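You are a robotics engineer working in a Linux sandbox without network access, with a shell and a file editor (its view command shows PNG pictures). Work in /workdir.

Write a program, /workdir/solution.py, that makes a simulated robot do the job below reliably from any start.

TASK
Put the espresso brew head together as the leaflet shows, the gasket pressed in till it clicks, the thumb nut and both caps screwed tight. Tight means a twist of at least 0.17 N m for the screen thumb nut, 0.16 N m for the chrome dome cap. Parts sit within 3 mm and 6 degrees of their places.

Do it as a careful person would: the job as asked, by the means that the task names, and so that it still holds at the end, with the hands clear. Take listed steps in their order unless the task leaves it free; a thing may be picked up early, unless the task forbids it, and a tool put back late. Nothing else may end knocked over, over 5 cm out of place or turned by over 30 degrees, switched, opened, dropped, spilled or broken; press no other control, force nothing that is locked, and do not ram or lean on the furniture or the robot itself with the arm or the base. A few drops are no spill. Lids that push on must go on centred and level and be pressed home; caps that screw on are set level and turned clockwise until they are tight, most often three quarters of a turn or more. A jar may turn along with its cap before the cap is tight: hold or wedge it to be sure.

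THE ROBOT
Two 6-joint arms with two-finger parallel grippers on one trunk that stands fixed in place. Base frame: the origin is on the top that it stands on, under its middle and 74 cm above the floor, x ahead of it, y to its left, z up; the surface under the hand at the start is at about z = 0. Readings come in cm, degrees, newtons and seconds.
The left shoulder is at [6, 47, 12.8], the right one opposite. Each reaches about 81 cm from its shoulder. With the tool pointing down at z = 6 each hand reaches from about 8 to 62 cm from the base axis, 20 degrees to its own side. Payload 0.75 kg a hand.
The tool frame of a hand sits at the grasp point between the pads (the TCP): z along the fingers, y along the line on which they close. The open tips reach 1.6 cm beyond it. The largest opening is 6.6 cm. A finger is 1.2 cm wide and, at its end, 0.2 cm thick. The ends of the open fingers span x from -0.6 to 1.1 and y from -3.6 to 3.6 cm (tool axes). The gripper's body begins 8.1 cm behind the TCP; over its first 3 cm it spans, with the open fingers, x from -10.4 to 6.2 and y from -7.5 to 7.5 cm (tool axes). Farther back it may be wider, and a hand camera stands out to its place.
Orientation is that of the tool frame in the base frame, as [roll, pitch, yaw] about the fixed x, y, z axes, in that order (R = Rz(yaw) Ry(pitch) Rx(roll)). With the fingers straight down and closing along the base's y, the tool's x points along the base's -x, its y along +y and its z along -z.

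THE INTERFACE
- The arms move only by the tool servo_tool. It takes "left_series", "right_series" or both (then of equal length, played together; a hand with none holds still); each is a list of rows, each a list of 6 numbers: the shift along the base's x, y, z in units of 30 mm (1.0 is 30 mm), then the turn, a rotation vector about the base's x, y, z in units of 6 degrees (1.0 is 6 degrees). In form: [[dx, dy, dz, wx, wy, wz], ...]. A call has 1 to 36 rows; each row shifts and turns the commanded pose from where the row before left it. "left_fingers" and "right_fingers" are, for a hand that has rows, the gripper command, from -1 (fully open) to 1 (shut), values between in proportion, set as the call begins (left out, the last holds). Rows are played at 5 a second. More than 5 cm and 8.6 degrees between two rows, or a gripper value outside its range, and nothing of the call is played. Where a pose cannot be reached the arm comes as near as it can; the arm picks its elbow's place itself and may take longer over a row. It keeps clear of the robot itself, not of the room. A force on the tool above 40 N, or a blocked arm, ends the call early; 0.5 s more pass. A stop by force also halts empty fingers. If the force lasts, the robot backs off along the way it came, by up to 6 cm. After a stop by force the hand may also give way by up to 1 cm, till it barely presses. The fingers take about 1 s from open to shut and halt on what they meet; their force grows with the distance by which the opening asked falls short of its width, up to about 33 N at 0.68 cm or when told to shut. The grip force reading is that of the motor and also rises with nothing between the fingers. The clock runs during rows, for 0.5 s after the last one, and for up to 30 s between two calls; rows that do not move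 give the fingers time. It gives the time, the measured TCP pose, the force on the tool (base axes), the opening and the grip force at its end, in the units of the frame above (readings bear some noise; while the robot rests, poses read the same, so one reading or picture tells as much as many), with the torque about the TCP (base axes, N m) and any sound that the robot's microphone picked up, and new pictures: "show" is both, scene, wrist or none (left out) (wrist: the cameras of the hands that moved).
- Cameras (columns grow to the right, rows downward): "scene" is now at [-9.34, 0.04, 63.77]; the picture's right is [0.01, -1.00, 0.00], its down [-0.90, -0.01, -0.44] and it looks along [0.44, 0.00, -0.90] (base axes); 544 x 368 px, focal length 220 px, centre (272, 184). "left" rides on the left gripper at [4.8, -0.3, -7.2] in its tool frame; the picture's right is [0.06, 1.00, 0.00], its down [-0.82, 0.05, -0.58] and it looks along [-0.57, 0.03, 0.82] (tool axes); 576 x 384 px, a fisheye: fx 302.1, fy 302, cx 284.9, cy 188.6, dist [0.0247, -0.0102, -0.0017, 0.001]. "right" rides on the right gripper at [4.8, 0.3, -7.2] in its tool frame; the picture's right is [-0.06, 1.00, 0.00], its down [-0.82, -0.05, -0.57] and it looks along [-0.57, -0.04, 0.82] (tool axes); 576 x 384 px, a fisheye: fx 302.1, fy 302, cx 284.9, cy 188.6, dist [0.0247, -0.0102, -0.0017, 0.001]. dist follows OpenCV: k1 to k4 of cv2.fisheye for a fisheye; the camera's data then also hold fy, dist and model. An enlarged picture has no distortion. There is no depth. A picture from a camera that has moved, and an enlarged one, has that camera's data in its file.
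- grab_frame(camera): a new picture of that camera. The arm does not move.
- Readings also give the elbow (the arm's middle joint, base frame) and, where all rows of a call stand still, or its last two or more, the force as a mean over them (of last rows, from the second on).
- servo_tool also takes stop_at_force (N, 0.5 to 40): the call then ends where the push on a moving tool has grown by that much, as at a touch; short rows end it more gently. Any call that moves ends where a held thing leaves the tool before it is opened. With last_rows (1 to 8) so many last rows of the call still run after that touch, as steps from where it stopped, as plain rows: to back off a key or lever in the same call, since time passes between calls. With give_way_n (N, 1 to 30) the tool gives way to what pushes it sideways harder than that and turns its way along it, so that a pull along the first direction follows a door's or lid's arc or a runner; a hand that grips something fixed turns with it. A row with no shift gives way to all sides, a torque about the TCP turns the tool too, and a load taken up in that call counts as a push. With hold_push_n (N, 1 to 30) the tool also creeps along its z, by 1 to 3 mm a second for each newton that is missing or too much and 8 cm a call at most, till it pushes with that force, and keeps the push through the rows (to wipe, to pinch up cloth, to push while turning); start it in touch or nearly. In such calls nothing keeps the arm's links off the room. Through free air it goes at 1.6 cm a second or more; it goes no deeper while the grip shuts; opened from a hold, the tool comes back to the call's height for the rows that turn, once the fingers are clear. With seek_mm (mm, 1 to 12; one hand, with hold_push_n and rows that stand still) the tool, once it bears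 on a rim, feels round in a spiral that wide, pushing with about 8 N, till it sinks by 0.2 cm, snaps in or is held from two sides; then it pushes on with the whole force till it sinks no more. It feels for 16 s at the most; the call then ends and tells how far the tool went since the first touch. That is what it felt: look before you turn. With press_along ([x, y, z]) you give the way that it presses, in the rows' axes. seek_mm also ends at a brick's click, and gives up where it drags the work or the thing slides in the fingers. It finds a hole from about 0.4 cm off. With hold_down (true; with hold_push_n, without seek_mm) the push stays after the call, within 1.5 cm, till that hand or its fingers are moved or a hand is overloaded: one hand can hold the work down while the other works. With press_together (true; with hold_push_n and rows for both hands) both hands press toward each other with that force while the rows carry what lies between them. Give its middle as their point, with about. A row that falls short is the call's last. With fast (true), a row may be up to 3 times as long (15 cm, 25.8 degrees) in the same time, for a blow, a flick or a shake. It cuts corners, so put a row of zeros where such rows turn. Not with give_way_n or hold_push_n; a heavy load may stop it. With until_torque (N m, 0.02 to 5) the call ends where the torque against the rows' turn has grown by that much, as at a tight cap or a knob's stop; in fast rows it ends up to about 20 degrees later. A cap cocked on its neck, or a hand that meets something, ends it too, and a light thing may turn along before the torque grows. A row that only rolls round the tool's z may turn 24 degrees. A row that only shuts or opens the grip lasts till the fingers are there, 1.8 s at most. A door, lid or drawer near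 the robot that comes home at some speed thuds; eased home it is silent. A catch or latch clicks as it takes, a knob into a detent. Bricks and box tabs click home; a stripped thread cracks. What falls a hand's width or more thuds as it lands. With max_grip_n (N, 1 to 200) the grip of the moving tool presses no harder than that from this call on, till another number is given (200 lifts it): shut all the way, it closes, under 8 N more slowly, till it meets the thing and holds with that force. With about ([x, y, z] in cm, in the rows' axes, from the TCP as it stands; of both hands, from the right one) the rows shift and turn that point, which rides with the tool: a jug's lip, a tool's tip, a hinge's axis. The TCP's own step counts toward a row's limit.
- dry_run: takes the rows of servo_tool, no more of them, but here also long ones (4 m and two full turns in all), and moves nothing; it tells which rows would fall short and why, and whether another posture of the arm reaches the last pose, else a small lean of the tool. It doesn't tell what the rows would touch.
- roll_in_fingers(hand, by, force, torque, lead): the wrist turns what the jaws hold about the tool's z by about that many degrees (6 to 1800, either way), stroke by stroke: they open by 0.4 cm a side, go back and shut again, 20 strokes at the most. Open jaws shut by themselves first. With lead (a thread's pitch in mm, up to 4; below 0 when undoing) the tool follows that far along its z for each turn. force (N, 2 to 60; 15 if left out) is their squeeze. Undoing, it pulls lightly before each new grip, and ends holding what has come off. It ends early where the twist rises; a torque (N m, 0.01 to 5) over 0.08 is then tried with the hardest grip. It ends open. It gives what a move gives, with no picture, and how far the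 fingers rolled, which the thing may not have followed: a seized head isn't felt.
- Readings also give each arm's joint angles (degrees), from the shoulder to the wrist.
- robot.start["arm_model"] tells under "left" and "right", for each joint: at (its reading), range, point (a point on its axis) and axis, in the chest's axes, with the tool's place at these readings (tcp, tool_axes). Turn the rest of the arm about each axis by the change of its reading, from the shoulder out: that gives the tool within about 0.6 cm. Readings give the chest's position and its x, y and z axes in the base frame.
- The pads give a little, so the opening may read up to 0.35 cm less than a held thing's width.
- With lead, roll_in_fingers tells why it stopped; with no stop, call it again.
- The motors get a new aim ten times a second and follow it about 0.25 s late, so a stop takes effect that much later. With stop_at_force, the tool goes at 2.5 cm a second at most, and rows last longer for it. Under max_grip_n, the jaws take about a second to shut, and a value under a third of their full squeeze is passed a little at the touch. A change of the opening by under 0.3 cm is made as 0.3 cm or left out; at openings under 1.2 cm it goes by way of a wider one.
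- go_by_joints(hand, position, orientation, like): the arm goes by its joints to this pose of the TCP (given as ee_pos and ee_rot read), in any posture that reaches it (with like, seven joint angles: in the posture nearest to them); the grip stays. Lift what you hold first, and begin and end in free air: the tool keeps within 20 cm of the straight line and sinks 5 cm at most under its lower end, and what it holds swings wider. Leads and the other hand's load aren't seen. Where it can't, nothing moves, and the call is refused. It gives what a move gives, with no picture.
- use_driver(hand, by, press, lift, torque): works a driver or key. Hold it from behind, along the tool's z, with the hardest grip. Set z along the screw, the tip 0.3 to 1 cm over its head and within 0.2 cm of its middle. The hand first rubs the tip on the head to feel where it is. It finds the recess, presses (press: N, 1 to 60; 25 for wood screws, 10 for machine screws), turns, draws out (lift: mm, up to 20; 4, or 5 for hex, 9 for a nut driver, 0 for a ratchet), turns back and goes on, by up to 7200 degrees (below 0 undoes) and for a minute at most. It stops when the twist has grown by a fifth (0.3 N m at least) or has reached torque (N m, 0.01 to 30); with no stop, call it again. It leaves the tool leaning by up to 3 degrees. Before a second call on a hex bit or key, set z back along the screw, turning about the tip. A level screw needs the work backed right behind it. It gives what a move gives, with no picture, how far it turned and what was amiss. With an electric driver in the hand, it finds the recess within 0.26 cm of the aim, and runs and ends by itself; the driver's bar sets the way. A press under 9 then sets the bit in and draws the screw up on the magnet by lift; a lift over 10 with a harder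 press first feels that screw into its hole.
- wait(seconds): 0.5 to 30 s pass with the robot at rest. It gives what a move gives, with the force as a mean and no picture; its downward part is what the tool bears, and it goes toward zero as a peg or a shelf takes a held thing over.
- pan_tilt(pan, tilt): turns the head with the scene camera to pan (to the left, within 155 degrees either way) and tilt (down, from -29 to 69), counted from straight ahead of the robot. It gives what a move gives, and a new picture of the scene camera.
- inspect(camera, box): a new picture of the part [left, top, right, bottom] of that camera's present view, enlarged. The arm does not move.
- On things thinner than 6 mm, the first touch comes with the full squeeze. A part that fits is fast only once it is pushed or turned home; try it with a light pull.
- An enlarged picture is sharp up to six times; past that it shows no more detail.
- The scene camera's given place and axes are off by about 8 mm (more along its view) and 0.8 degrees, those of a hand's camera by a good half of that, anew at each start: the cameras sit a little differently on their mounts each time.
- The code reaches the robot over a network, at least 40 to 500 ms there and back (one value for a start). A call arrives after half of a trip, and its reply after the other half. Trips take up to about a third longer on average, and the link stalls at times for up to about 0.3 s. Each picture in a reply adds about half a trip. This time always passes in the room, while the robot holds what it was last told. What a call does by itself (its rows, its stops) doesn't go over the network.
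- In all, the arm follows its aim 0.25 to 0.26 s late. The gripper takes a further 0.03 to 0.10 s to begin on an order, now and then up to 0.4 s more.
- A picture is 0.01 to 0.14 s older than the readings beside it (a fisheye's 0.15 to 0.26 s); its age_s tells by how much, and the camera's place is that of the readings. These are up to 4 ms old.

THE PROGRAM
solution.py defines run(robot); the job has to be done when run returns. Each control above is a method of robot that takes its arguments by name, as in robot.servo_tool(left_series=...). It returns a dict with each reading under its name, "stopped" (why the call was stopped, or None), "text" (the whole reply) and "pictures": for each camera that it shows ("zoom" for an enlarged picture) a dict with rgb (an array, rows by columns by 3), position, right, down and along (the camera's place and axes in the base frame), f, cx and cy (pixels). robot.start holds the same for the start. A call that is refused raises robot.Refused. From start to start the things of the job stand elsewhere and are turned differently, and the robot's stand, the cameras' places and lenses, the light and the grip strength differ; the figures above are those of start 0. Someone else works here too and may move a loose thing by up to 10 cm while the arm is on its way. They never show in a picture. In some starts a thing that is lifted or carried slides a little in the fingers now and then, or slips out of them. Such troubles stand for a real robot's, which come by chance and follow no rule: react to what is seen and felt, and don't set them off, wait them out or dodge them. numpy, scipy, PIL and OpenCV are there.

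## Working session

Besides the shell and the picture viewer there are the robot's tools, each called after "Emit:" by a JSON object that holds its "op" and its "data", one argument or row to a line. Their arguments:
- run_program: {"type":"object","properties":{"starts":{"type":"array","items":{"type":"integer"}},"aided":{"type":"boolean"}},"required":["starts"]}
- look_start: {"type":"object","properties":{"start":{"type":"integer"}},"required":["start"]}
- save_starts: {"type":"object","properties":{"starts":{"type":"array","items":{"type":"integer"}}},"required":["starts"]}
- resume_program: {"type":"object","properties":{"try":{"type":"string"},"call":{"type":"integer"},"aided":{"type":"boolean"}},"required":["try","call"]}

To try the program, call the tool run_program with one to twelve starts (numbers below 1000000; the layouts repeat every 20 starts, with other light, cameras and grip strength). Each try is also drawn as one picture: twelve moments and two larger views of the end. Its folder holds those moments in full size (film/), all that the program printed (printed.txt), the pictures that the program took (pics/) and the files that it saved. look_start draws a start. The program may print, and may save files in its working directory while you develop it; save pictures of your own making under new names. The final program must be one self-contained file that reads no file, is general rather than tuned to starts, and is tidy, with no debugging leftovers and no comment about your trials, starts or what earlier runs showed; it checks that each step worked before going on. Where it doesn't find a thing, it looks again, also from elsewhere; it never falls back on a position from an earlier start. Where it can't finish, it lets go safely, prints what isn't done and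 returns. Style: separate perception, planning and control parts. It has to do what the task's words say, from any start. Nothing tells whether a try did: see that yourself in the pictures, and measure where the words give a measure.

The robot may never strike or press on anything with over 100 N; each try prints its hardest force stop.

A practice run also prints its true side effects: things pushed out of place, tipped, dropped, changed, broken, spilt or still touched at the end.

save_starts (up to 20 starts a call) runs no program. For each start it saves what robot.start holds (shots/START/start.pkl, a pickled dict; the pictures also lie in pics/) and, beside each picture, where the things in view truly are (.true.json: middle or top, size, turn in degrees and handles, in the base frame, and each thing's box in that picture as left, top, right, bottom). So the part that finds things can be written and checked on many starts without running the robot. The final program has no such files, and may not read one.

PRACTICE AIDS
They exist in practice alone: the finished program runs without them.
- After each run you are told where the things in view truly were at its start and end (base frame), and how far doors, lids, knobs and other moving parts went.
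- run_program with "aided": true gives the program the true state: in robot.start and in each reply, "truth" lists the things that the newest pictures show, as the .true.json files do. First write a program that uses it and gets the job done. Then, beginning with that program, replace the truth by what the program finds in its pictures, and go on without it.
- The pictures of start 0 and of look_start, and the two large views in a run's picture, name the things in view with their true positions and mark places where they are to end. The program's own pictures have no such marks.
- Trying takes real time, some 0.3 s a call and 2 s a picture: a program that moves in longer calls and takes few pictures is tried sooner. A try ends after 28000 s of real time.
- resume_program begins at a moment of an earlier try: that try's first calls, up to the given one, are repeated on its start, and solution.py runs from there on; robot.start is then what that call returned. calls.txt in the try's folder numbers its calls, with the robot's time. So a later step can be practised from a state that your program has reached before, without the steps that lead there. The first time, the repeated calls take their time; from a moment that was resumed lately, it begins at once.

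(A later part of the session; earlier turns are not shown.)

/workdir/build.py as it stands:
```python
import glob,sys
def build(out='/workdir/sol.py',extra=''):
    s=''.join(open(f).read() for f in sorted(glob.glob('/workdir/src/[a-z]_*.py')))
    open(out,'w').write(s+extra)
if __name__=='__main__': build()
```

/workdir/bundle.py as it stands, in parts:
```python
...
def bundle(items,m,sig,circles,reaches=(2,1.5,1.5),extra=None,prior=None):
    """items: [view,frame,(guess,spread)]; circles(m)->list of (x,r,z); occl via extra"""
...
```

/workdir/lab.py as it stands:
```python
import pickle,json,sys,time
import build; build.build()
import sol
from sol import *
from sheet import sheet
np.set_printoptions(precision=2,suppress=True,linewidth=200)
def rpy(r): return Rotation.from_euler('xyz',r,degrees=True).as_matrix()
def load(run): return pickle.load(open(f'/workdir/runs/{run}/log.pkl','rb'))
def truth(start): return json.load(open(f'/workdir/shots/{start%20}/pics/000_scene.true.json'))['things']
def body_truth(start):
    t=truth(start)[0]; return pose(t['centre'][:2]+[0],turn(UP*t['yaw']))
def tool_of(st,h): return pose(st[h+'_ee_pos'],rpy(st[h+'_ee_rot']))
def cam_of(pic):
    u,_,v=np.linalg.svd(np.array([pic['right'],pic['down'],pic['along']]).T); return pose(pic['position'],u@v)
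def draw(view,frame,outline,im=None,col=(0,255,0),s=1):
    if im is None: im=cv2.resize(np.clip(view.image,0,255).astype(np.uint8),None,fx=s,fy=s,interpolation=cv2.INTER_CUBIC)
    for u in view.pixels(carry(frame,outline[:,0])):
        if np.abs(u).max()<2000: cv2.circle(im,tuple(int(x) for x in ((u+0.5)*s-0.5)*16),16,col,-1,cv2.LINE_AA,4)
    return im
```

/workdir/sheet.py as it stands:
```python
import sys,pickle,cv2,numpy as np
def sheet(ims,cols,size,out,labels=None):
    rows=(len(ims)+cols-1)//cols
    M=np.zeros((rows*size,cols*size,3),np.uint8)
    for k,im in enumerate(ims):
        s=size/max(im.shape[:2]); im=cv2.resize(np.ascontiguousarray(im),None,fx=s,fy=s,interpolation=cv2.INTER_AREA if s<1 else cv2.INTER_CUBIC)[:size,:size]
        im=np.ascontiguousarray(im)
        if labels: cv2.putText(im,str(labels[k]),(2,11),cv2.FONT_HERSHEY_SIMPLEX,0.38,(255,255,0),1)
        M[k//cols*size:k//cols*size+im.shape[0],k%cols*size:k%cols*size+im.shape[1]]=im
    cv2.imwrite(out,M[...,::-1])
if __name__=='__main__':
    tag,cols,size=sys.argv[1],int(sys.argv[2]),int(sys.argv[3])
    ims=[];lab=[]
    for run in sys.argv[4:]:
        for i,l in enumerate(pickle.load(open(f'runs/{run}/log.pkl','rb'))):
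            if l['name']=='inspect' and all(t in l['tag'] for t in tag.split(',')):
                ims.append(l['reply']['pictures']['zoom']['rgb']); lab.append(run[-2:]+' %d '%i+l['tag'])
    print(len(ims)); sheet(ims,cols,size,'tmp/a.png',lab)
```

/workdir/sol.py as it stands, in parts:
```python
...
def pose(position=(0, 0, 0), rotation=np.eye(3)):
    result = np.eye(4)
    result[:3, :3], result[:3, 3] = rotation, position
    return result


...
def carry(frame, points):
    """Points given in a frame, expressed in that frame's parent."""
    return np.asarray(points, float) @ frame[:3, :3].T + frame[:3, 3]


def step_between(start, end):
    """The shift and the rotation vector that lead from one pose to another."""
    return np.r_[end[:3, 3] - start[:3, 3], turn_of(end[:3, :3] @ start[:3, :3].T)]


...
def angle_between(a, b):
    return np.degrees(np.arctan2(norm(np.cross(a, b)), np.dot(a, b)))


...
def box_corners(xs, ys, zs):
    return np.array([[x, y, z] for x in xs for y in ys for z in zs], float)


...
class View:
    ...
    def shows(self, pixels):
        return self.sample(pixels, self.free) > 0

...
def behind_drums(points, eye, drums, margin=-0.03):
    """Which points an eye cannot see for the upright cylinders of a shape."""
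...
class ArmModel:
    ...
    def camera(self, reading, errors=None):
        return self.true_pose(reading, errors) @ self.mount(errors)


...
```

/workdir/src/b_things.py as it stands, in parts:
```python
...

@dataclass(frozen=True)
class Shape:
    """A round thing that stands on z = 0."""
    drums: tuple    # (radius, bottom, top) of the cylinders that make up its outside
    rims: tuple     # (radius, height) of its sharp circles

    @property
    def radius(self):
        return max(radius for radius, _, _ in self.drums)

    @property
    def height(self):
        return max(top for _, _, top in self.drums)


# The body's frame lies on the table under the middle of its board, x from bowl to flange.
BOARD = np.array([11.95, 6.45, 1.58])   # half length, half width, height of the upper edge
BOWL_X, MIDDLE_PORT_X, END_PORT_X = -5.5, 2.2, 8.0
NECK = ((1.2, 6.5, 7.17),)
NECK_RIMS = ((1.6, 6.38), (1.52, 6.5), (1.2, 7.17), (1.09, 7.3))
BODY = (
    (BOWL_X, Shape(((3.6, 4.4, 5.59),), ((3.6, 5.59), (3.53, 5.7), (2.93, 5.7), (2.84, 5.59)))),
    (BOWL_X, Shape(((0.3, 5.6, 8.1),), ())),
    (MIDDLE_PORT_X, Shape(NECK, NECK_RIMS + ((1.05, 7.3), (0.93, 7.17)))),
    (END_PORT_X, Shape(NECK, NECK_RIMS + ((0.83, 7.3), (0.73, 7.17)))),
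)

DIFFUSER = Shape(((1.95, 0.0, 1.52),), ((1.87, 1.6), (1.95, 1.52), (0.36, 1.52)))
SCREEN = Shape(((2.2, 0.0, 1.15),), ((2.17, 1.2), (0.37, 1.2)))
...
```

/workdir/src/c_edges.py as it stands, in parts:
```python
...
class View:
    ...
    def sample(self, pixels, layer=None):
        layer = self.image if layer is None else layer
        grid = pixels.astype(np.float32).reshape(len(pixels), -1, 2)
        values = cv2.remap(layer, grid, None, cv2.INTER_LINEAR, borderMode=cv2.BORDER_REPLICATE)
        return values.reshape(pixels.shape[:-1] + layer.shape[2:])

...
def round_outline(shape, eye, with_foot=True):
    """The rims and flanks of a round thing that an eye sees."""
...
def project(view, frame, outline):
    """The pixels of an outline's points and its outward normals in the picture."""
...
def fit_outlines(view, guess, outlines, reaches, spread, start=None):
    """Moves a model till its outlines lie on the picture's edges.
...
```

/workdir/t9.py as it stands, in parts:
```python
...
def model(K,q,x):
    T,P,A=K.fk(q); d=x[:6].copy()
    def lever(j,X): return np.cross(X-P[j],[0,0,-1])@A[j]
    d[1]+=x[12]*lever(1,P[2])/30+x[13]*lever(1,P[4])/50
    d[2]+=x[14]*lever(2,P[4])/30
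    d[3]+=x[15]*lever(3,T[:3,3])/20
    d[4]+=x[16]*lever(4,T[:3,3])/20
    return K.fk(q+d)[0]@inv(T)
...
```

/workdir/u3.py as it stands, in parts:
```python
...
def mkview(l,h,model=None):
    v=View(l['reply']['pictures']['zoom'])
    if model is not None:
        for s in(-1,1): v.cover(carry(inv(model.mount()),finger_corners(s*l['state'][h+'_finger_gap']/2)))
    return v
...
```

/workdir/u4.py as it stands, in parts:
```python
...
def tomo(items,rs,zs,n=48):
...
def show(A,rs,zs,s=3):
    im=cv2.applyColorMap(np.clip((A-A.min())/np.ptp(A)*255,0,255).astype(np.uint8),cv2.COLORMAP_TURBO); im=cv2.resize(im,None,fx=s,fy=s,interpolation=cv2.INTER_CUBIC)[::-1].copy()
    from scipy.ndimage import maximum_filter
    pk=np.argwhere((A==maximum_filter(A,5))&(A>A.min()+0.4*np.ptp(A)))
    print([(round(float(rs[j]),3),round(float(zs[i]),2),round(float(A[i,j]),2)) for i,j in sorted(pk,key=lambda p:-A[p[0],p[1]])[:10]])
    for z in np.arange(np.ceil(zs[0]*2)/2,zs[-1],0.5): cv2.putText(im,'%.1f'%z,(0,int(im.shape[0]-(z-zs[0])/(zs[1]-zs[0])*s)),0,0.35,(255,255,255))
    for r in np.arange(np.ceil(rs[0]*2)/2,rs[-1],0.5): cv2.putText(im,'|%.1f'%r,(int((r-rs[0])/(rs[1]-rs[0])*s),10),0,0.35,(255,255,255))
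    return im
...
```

View /workdir/tmp/a.png

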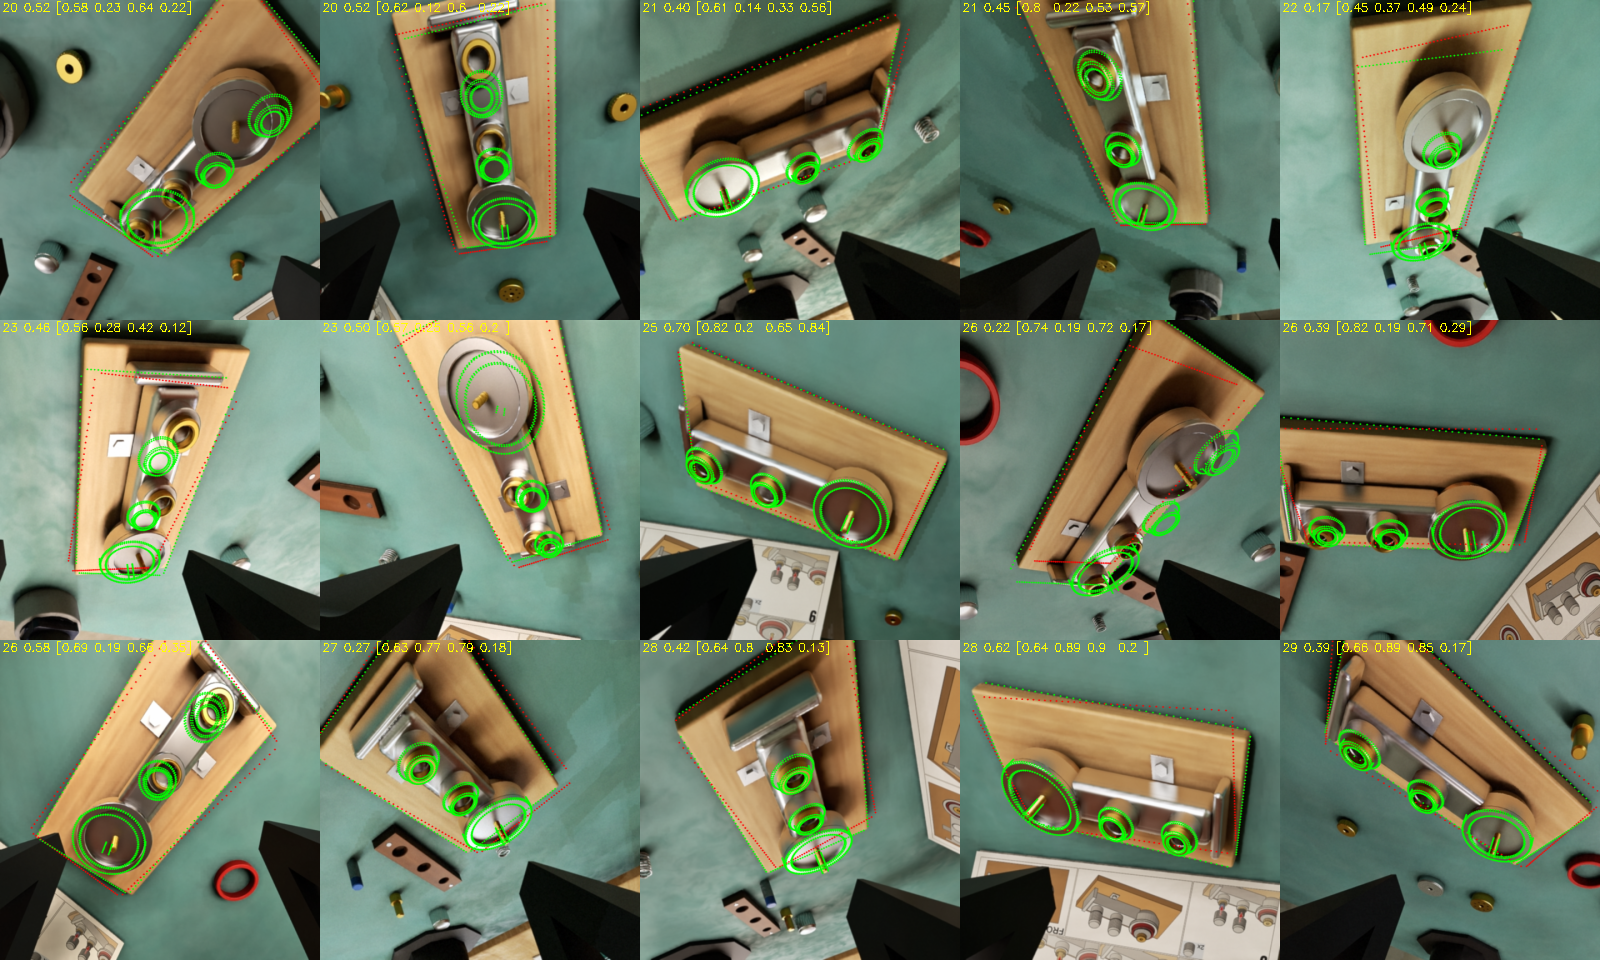

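```bash
cd /workdir && cat >> src/c_edges.py <<'EOF'


def slide_into_place(view, frame, outline, reach):
    """Slides a model across the line of sight, by up to reach cm, to where edges run along it."""
    depth = frame[2, 3]
    size = view.focal / depth
    blur = max(1.0, 0.03 * size)
    smooth = cv2.GaussianBlur(view.image, (0, 0), blur)
    across, down = (cv2.Sobel(smooth, cv2.CV_32F, 1 - k, k) * blur / 8 for k in (0, 1))
    grain = np.dstack([(across ** 2 - down ** 2).sum(-1), 2 * (across * down).sum(-1)])
    grain *= (view.free / (norm(grain, axis=-1) + 25))[..., None]
    pixels, normals = project(view, frame, outline)
    doubled = np.c_[normals[:, 0] ** 2 - normals[:, 1] ** 2, 2 * normals[:, 0] * normals[:, 1]]
    steps = np.arange(-reach * size, reach * size, max(blur, reach * size / 30))
    shifts = np.stack(np.meshgrid(steps, steps), -1).reshape(-1, 2)
    scores = (view.sample(pixels + shifts[:, None], grain) * doubled).sum(-1).mean(-1)
    return pose((*shifts[scores.argmax()] / size, 0)) @ frame
EOF
cat >> src/d_find.py <<'EOF'


def fit_part(view, guess, shape, reach, spread, with_foot=True):
    """Fits a round part that is up to reach cm from the guess, across the line of sight."""
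    def outlines(eye, _):
        return [(round_outline(shape, eye, with_foot), None)]

    start = slide_into_place(view, guess, outlines(inv(guess)[:3, 3], 0)[0][0], reach)
    size = view.focal / guess[2, 3]
    reaches = [max(1.5, size * cm) for cm in (0.12, 0.08, 0.05, 0.035, 0.035)]
    return fit_outlines(view, guess, outlines, reaches, spread, start)
EOF
cat > u7.py <<'EOF'
from bundle import *
from u3 import mkview
from u4 import tomo,show
out=pickle.load(open('tmp/cal.pkl','rb'))
SH={'brass diffuser':DIFFUSER,'shower screen':SCREEN,'group gasket':GASKET,'screen thumb nut':NUT,'brass valve pin':PIN,'valve spring':SPRING,'blue jet filter':FILTER,'chrome dome cap':CAP}
def items_of(tags=('near',)):
  I={}
  for st in out:
    models,body,S=out[st]; W=body@inv(body_truth(st)); now={}
    for l in load(f'010_start{st}'):
        if l['name']!='inspect' or l['tag'].split()[0] not in tags: continue
        _,h,name=l['tag'].split(' ',2); m=models[h]; v=mkview(l,h,m); C=m.camera(tool_of(l['state'],h))
        c=[carry(W,t['centre'])*[1,1,0] for t in l['reply']['truth'] if t['name']==name]
        c=[p for p in c if norm(v.pixels(carry(inv(C),p+UP))-288)<170]
        if not c: continue
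        g=inv(C)@pose(c[0]); sp=[1,1,.12,.3,.3,.01]
        f=fit_part(v,g,SH[name],0.8,sp); I.setdefault(name,[]).append([v,f.frame,g,sp,f,st])
  return I
if __name__=='__main__':
  I=items_of(); ims=[]
  for name,its in I.items():
    E=np.array([step_between(np.eye(4),inv(i[2])@i[1]) for i in its])
    print(name,len(its),'err',E.mean(0)[:5],E.std(0)[:5],'match',np.percentile([i[4].matches[0] for i in its],[0,20,50]))
    s=SH[name]; rs=np.arange(0.1,s.radius+0.3,0.0125)[-150:]; zs=np.arange(-0.3,s.height+0.5,0.025)[-110:]
    ims.append(show(tomo([i[:2] for i in its[::2]],rs,zs,64),rs,zs)[...,::-1])
  sheet(ims,4,400,'tmp/a.png',list(I))
EOF
time python3 u7.py
```

```text
brass diffuser 16 err [-0.08  0.08  0.11 -0.07 -0.09] [0.17 0.17 0.07 0.09 0.07] match [0.47 0.49 0.56]
[(0.425, 1.7, 5.65), (1.862, 1.73, 4.85), (1.95, 1.5, 4.61), (0.375, 1.45, 4.26)]
group gasket 16 err [-0.09 -0.04 -0.19 -0.05 -0.05] [0.2  0.15 0.11 0.05 0.04] match [0.58 0.64 0.68]
[(2.812, 1.4, 4.89), (2.275, 1.45, 4.57), (2.725, 1.63, 4.09), (2.325, 1.7, 3.72), (2.35, 1.28, 3.71), (2.387, 1.53, 3.69), (2.825, 0.28, 3.16), (2.237, 0.3, 2.87), (2.85, 0.53, 2.79), (2.7, 0.53, 2.57)]
valve spring 9 err [-0.05 -0.26 -0.12  0.03 -0.06] [0.22 0.17 0.05 0.07 0.06] match [0.27 0.3  0.52]
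[(0.762, 2.35, 4.89), (0.6, 1.1, 4.79), (0.6, 1.25, 4.77), (0.637, 1.38, 4.75), (0.637, 1.0, 4.75), (0.6, 1.48, 4.75), (0.637, 1.88, 4.75), (0.612, 0.7, 4.72), (0.537, 1.0, 4.71), (0.55, 1.3, 4.7)]
blue jet filter 8 err [-0.3   0.1  -0.03  0.15  0.06] [0.28 0.11 0.04 0.08 0.09] match [0.24 0.44 0.71]
[(0.7, 3.9, 4.38), (0.625, 4.13, 2.93), (0.6, 4.0, 2.91), (0.587, 4.23, 2.88), (0.712, 2.78, 2.78), (0.712, 2.85, 2.74), (0.812, 3.4, 2.54), (0.725, 2.05, 2.17)]
chrome dome cap 22 err [-0.21 -0.09  0.2   0.03 -0.19] [0.24 0.13 0.08 0.12 0.14] match [0.59 0.68 0.72]
[(1.362, 3.15, 4.95), (1.512, 2.8, 4.43), (1.562, 2.68, 4.36)]
screen thumb nut 11 err [-0.2   0.23  0.19 -0.07 -0.06] [0.17 0.2  0.1  0.05 0.04] match [0.53 0.61 0.68]
[(0.325, 1.33, 5.58), (0.4, 1.4, 4.95), (1.175, 1.33, 4.44), (1.1, 1.4, 4.37)]
shower screen 14 err [-0.16  0.08  0.02  0.09  0.04] [0.24 0.15 0.15 0.07 0.05] match [0.54 0.58 0.68]
[(2.175, 1.2, 4.38), (1.9, 1.2, 3.11), (1.925, 1.33, 3.03), (1.25, 1.2, 3.02), (1.687, 1.2, 3.01), (1.462, 1.23, 3.0), (1.712, 1.33, 2.98), (1.275, 1.33, 2.94), (0.812, 1.2, 2.93), (1.487, 1.33, 2.92)]
brass valve pin 6 err [ 0.01  0.   -0.08  0.26 -0.51] [0.04 0.1  0.06 0.12 0.03] match [0.74 0.81 0.81]
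[(0.6, 3.83, 5.49), (0.45, 4.0, 4.07), (0.925, 1.65, 3.7), (0.487, 4.15, 3.69), (0.125, 2.23, 3.22)]
real	0m17.586s
user	0m15.574s
sys	0m2.015s
```

View /workdir/tmp/a.png

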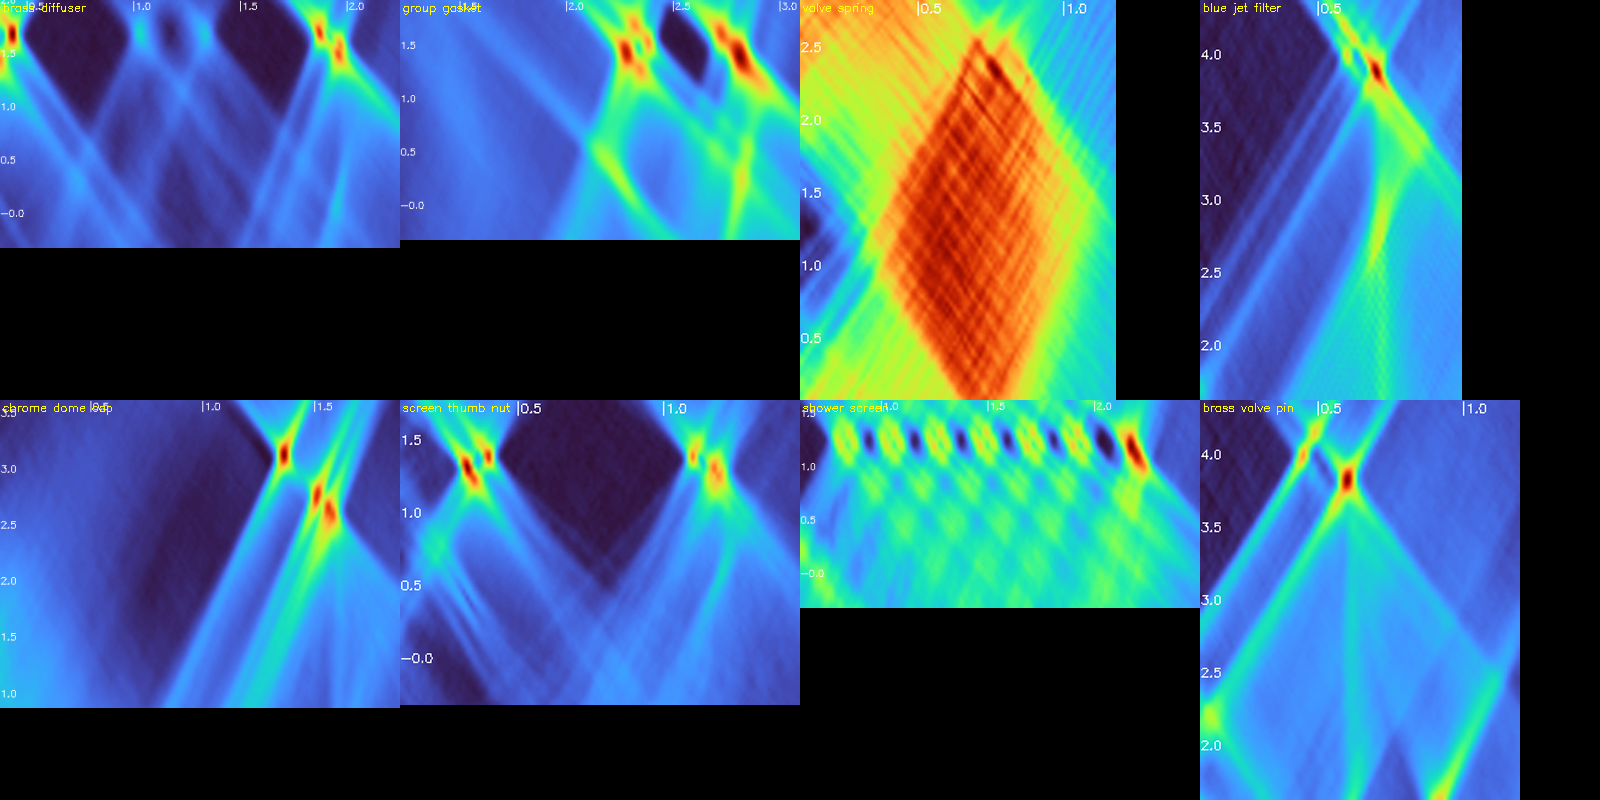

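```bash
cd /workdir && cat > u8.py <<'EOF'
from bundle import *
from u3 import mkview
from u7 import *
J={}
for st in out:
    B=body_truth(st)
    for s in out[st][2]:
        if s.fit.matches[0]<0.8: continue
        v=mkview(s.l,s.model.side,s.model)
        for t in s.l['reply']['truth']:
            if t['name'] not in SH: continue
            g=s.fit.frame@pose(carry(inv(B),t['centre'])*[1,1,0]); sh=SH[t['name']]
            if g[2,3]<5 or not v.shows(v.pixels(carry(g,box_corners([-2,2],[-2,2],[0,sh.height])))).all() or angle_between(inv(g)[:3,3],UP)>45: continue
            sp=[1,1,.03,.1,.1,.01]; f=fit_part(v,g,sh,0.5,sp)
            J.setdefault(t['name'],[]).append([v,f.frame,g,sp,f,st])
I=items_of(); ims=[]
R={'brass diffuser':[1.86,1.6,1.95,1.48,0.43,1.6,0.35,1.5],'group gasket':[2.8,1.4,2.72,1.5,2.35,1.5,2.26,1.4],'blue jet filter':[0.7,3.9,0.61,4.0],'chrome dome cap':[1.36,3.1,1.51,2.75,1.57,2.65],
 'screen thumb nut':[1.1,1.4,1.17,1.32,0.4,1.4,0.325,1.32],'shower screen':[2.2,1.15,2.15,1.2,0.37,1.2],'brass valve pin':[0.45,4.0,0.6,3.85,0.9,1.5]}
for name in R:
    sh=SH[name]; m=R[name]; sig=np.tile([.1,.1],len(m)//2); sig[1+2*np.argmax(m[1::2])]=0.002
    circles=lambda m:[(0,r,z) for r,z in np.reshape(m,(-1,2))]
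    vis=lambda P,eye,it:(P[:,2]>sh.height-0.3)|~behind_drums(P,eye,sh.drums,-0.06)
    print(name,len(J.get(name,[])),len(I[name]))
    import io,contextlib
    for its,rr in((I[name],(4,3,2,2,2)),(J.get(name,[]),(1.5,1.5,1.5))):
        b=io.StringIO()
        with contextlib.redirect_stdout(b): m=bundle(its,m,sig,circles,rr,vis)
        print('   ',b.getvalue().split('\n')[-2])
    for it in I[name][1::4][:2]:
        ims.append(draw(it[0],it[1],round_outline(sh,inv(it[1])[:3,3]))[100:500,90:490])
for it in I['valve spring'][1::4][:2]: ims.append(draw(it[0],it[1],round_outline(SPRING,inv(it[1])[:3,3]))[100:500,90:490])
sheet(ims,4,400,'tmp/a.png')
EOF
time python3 u8.py
```

```text
brass diffuser 0 16
    2 [1.89, 1.6, 1.987, 1.454, 0.434, 1.591, 0.354, 1.401] med 0.31 hit [0.88 1.   0.91 0.87]Traceback (most recent call last):
  File "/workdir/u8.py", line 27, in <module>
    with contextlib.redirect_stdout(b): m=bundle(its,m,sig,circles,rr,vis)
                                          ~~~~~~^^^^^^^^^^^^^^^^^^^^^^^^^^
  File "/workdir/bundle.py", line 26, in bundle
    print(w,m.round(3).tolist(),'med %.2f'%np.median(abs(np.concatenate(R))),'hit',hit/np.maximum(tot,1))
                                                         ~~~~~~~~~~~~~~^^^
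ValueError: need at least one array to concatenate

real	0m11.051s
user	0m9.724s
sys	0m1.573s
```

View /workdir/tmp/a.png

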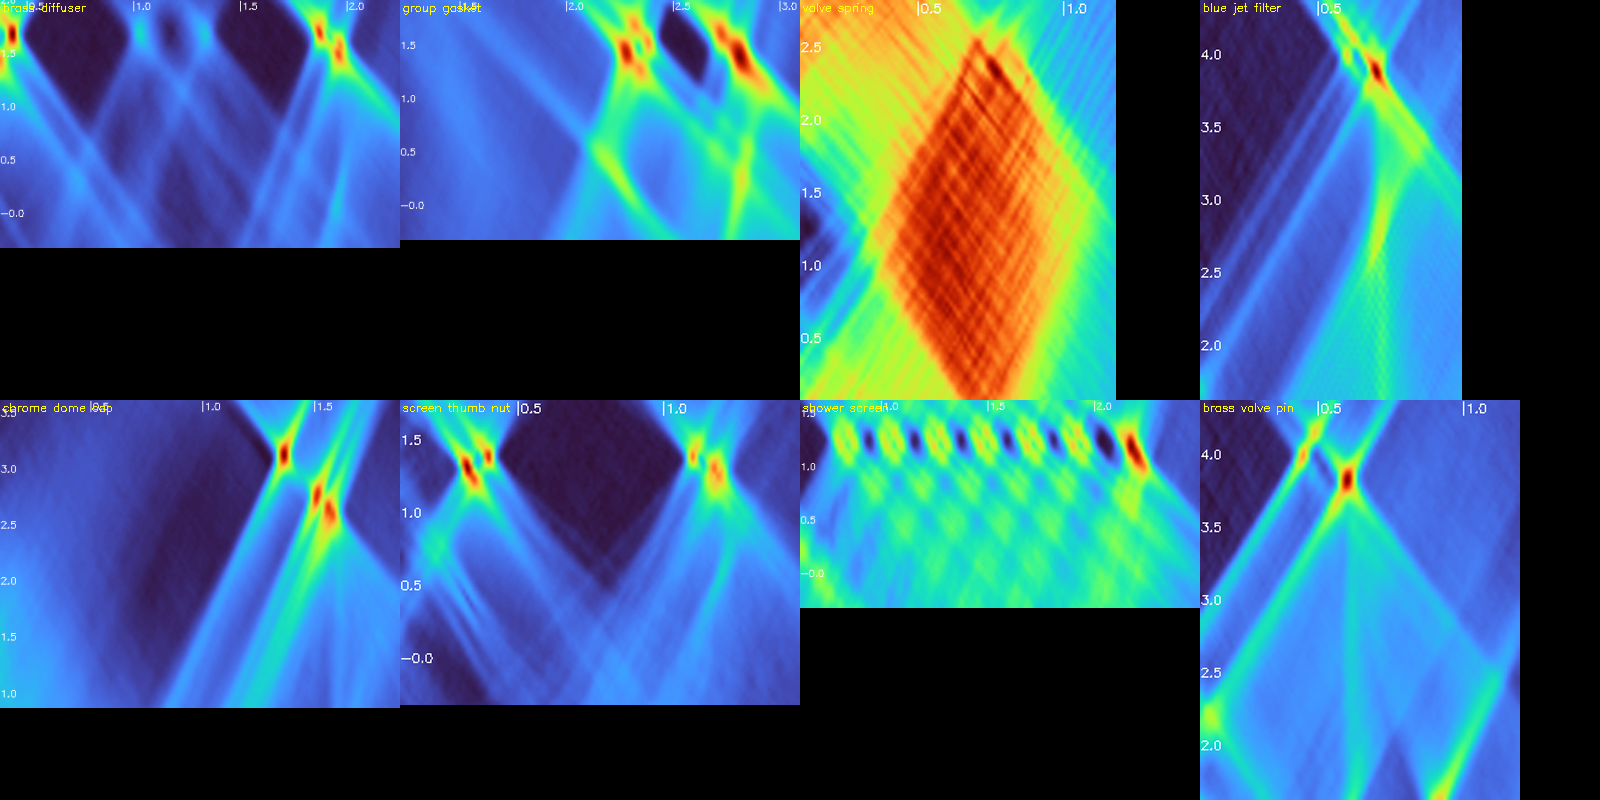

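```bash
cd /workdir && sed -i 's/        b=io.StringIO()/        if not its: continue\n        b=io.StringIO()/; s/for t in s.l\[.reply.\]\[.truth.\]:/for t in truth(st):/' u8.py && python3 u8.py
```

```text
brass diffuser 0 16
    2 [1.89, 1.6, 1.987, 1.454, 0.434, 1.591, 0.354, 1.401] med 0.31 hit [0.88 1.   0.91 0.87]
group gasket 3 16
    2 [2.789, 1.344, 2.691, 1.5, 2.364, 1.464, 2.259, 1.365] med 0.20 hit [0.97 0.77 0.8  0.99]
    1.5 [2.779, 1.418, 2.731, 1.5, 2.265, 1.432, 2.263, 1.429] med 0.18 hit [1.   0.91 1.   1.  ]
blue jet filter 0 8
    2 [0.699, 3.893, 0.599, 4.0] med 0.11 hit [0.83 0.6 ]
chrome dome cap 7 22
    2 [1.39, 3.1, 1.543, 2.73, 1.594, 2.612] med 0.31 hit [1.   0.91 0.88]
    1.5 [1.396, 3.1, 1.537, 2.747, 1.629, 2.559] med 0.27 hit [0.98 0.9  0.93]
screen thumb nut 3 11
    2 [1.117, 1.4, 1.19, 1.32, 0.404, 1.401, 0.331, 1.324] med 0.15 hit [0.86 0.96 0.91 0.95]
    1.5 [1.131, 1.4, 1.136, 1.378, 0.377, 1.412, 0.366, 1.39] med 0.17 hit [0.99 0.99 0.98 0.98]
shower screen 1 14
    2 [2.206, 1.12, 2.171, 1.2, 0.375, 1.232] med 0.45 hit [0.96 0.97 0.95]
    1.5 [2.207, 1.153, 2.223, 1.2, 0.32, 1.291] med 0.23 hit [0.74 0.78 0.77]
brass valve pin 3 6
    2 [0.446, 4.0, 0.599, 3.838, 0.897, 1.607] med 0.12 hit [0.8  1.   0.99]
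    1.5 [0.457, 4.0, 0.596, 3.807, 0.9, 1.573] med 0.15 hit [0.83 0.97 1.  ]
```

View /workdir/tmp/a.png

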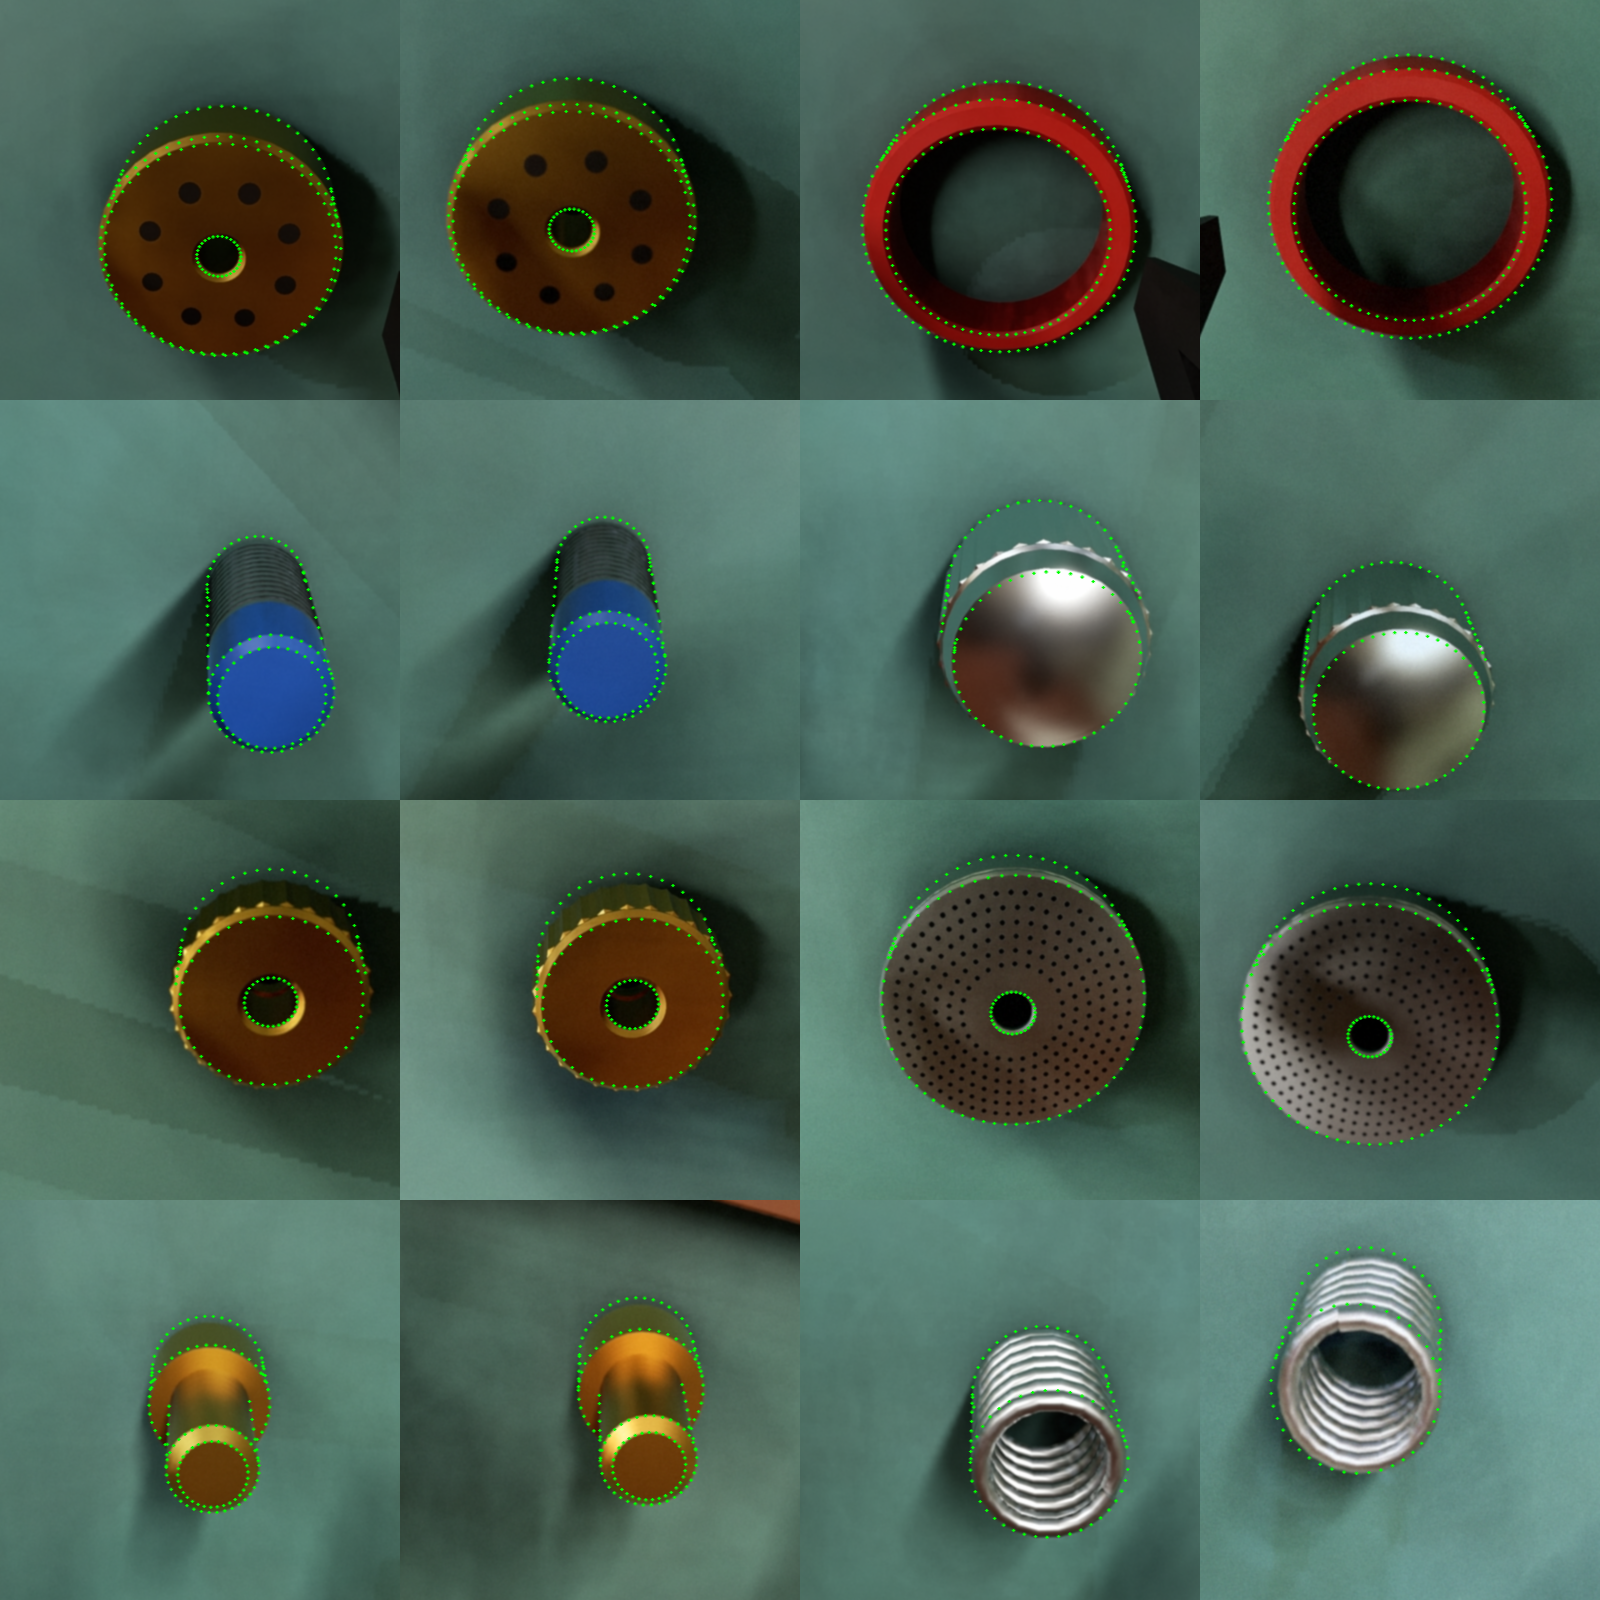

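```bash
cd /workdir && python3 - <<'EOF'
s=open('src/b_things.py').read()
a=s.index('DIFFUSER =')
s=s[:a]+'''
@dataclass(frozen=True)
class Kind:
    name: str
    colour: str
    shape: Shape


DIFFUSER = Kind("brass diffuser", "brass", Shape(
    ((2.0, 0.12, 1.46),), ((2.0, 1.46), (1.9, 1.6), (0.435, 1.6), (0.355, 1.42))))
SCREEN = Kind("shower screen", "steel", Shape(
    ((2.2, 0.05, 1.12),), ((2.2, 1.12), (2.165, 1.2), (0.375, 1.22))))
GASKET = Kind("group gasket", "red", Shape(
    ((2.8, 0.12, 1.36),), ((2.8, 1.36), (2.7, 1.5), (2.365, 1.48), (2.265, 1.37))))
NUT = Kind("thumb nut", "brass", Shape(
    ((1.19, 0.1, 1.32),), ((1.2, 1.32), (1.125, 1.4), (0.407, 1.4), (0.333, 1.32))))
PIN = Kind("valve pin", "brass", Shape(
    ((0.9, 0.15, 1.6), (0.6, 1.6, 3.84)), ((0.9, 1.6), (0.6, 3.84), (0.45, 4.0))))
SPRING = Kind("valve spring", "steel", Shape(
    ((0.85, 0.1, 2.3),), ((0.85, 2.3), (0.65, 2.3))))
FILTER = Kind("jet filter", "blue", Shape(
    ((0.7, 0.1, 3.89),), ((0.7, 2.75), (0.7, 3.89), (0.6, 4.0))))
CAP = Kind("dome cap", "steel", Shape(
    ((1.59, 0.1, 2.61), (1.4, 2.61, 3.1)), ((1.6, 2.61), (1.55, 2.73), (1.4, 3.1))))
KINDS = (DIFFUSER, SCREEN, GASKET, NUT, PIN, SPRING, FILTER, CAP)
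'''
open('src/b_things.py','w').write(s)
EOF
cat > u9.py <<'EOF'
from lab import *
from u3 import mkview
out=pickle.load(open('tmp/cal.pkl','rb'))
def tints(view):
    logs=np.log(view.image+12); tint=np.dstack([logs[...,0]-logs[...,1],logs[...,2]-logs[...,1]])
    teal=((tint[...,0]<-0.1)&(np.abs(tint[...,1]+0.07)<0.2)&(view.image[...,1]>35)).astype(np.float32)
    small=lambda a:cv2.resize(cv2.GaussianBlur(cv2.resize(a,(72,72),interpolation=cv2.INTER_AREA),(0,0),3),a.shape[1::-1])
    table=(small(tint*teal[...,None])+1e-3*np.median(tint[teal>0],axis=0))/(small(teal)+1e-3)[...,None]
    return tint-table,table
ims=[]
for st in (20,23,26):
    models,body,S=out[st]
    for l in load(f'010_start{st}'):
        if l['tag'].startswith('survey') and len(ims)<12*2 and np.random.RandomState(len(l['reply']['text'])).rand()<.4:
            h=l['tag'][7:]; v=mkview(l,h,models[h]); d,t=tints(v)
            ims+=[v.image.astype(np.uint8),cv2.applyColorMap(np.clip(norm(d,axis=-1)*640,0,255).astype(np.uint8),cv2.COLORMAP_TURBO)[...,::-1]]
sheet(ims[:16],4,400,'tmp/a.png')
EOF
python3 u9.py
```

```text
Traceback (most recent call last):
  File "/workdir/u9.py", line 17, in <module>
    sheet(ims[:16],4,400,'tmp/a.png')
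    ~~~~~^^^^^^^^^^^^^^^^^^^^^^^^^^^^
  File "/workdir/sheet.py", line 10, in sheet
    cv2.imwrite(out,M[...,::-1])
    ~~~~~~~~~~~^^^^^^^^^^^^^^^^^
cv2.error: OpenCV(4.12.0) /io/opencv/modules/imgcodecs/src/loadsave.cpp:1146: error: (-215:Assertion failed) !_img.empty() in function 'imwrite'
```

View /workdir/tmp/a.png

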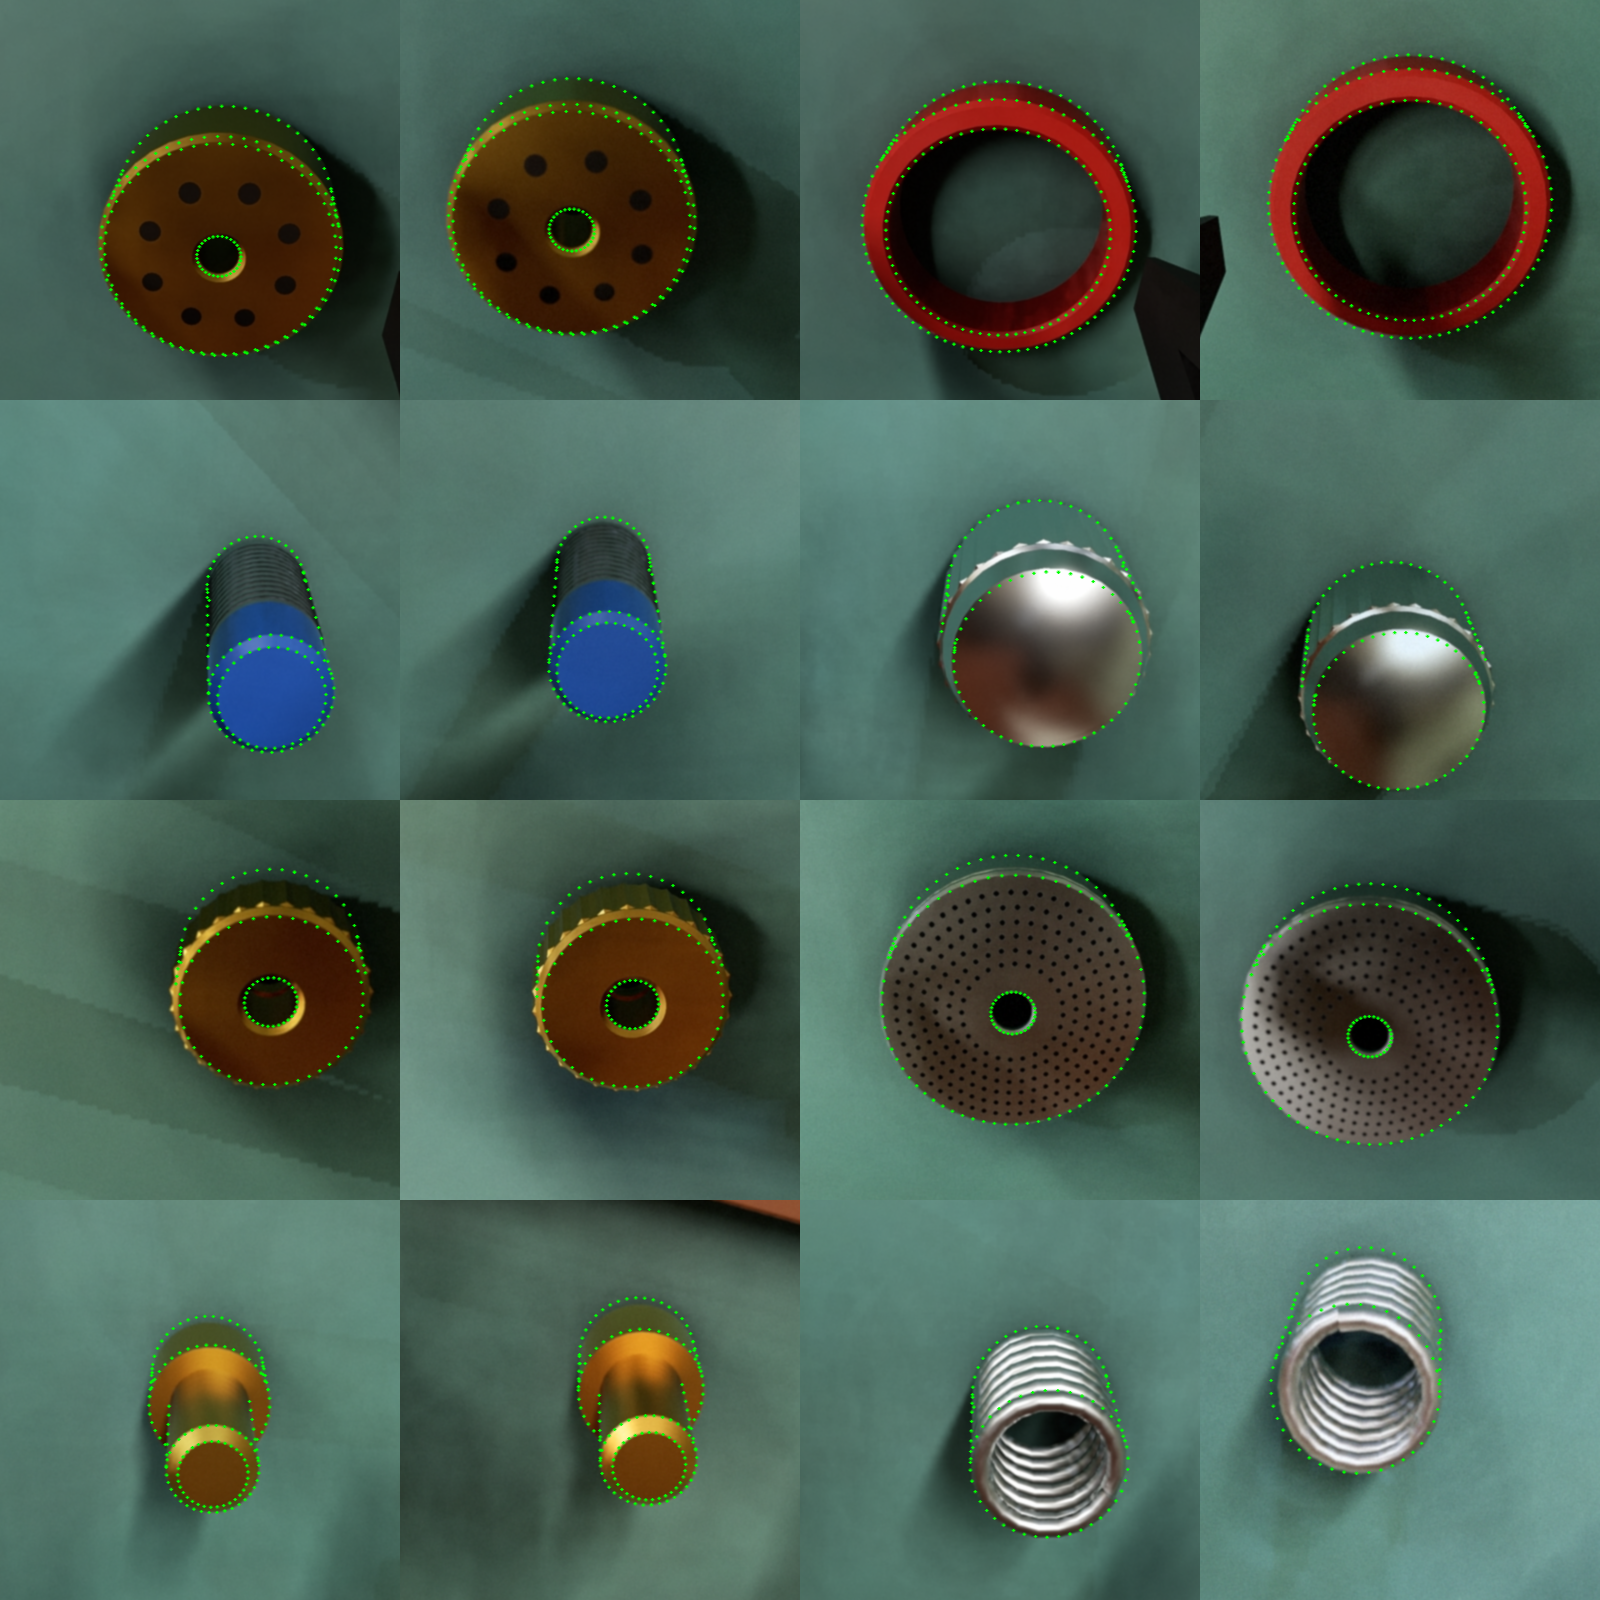

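```bash
cd /workdir && python3 - <<'EOF'
s=open('u9.py').read()
a=s.index('ims=[]')
s=s[:a]+'''ims=[]
for st,k in ((20,4),(21,1),(22,5),(23,0),(26,6),(28,5)):
    models,body,S=out[st]
    l=[l for l in load(f'010_start{st}') if l['tag'].startswith('survey')][k]
    h=l['tag'][7:]; v=mkview(l,h,models[h]); d,t=tints(v)
    ims+=[v.image.astype(np.uint8),cv2.applyColorMap(np.clip(norm(d,axis=-1)*640,0,255).astype(np.uint8),cv2.COLORMAP_TURBO)[...,::-1]]
sheet(ims[:16],4,400,'tmp/a.png')
'''
open('u9.py','w').write(s)
EOF
rm tmp/a.png; python3 u9.py
```

```text
(no output)
```

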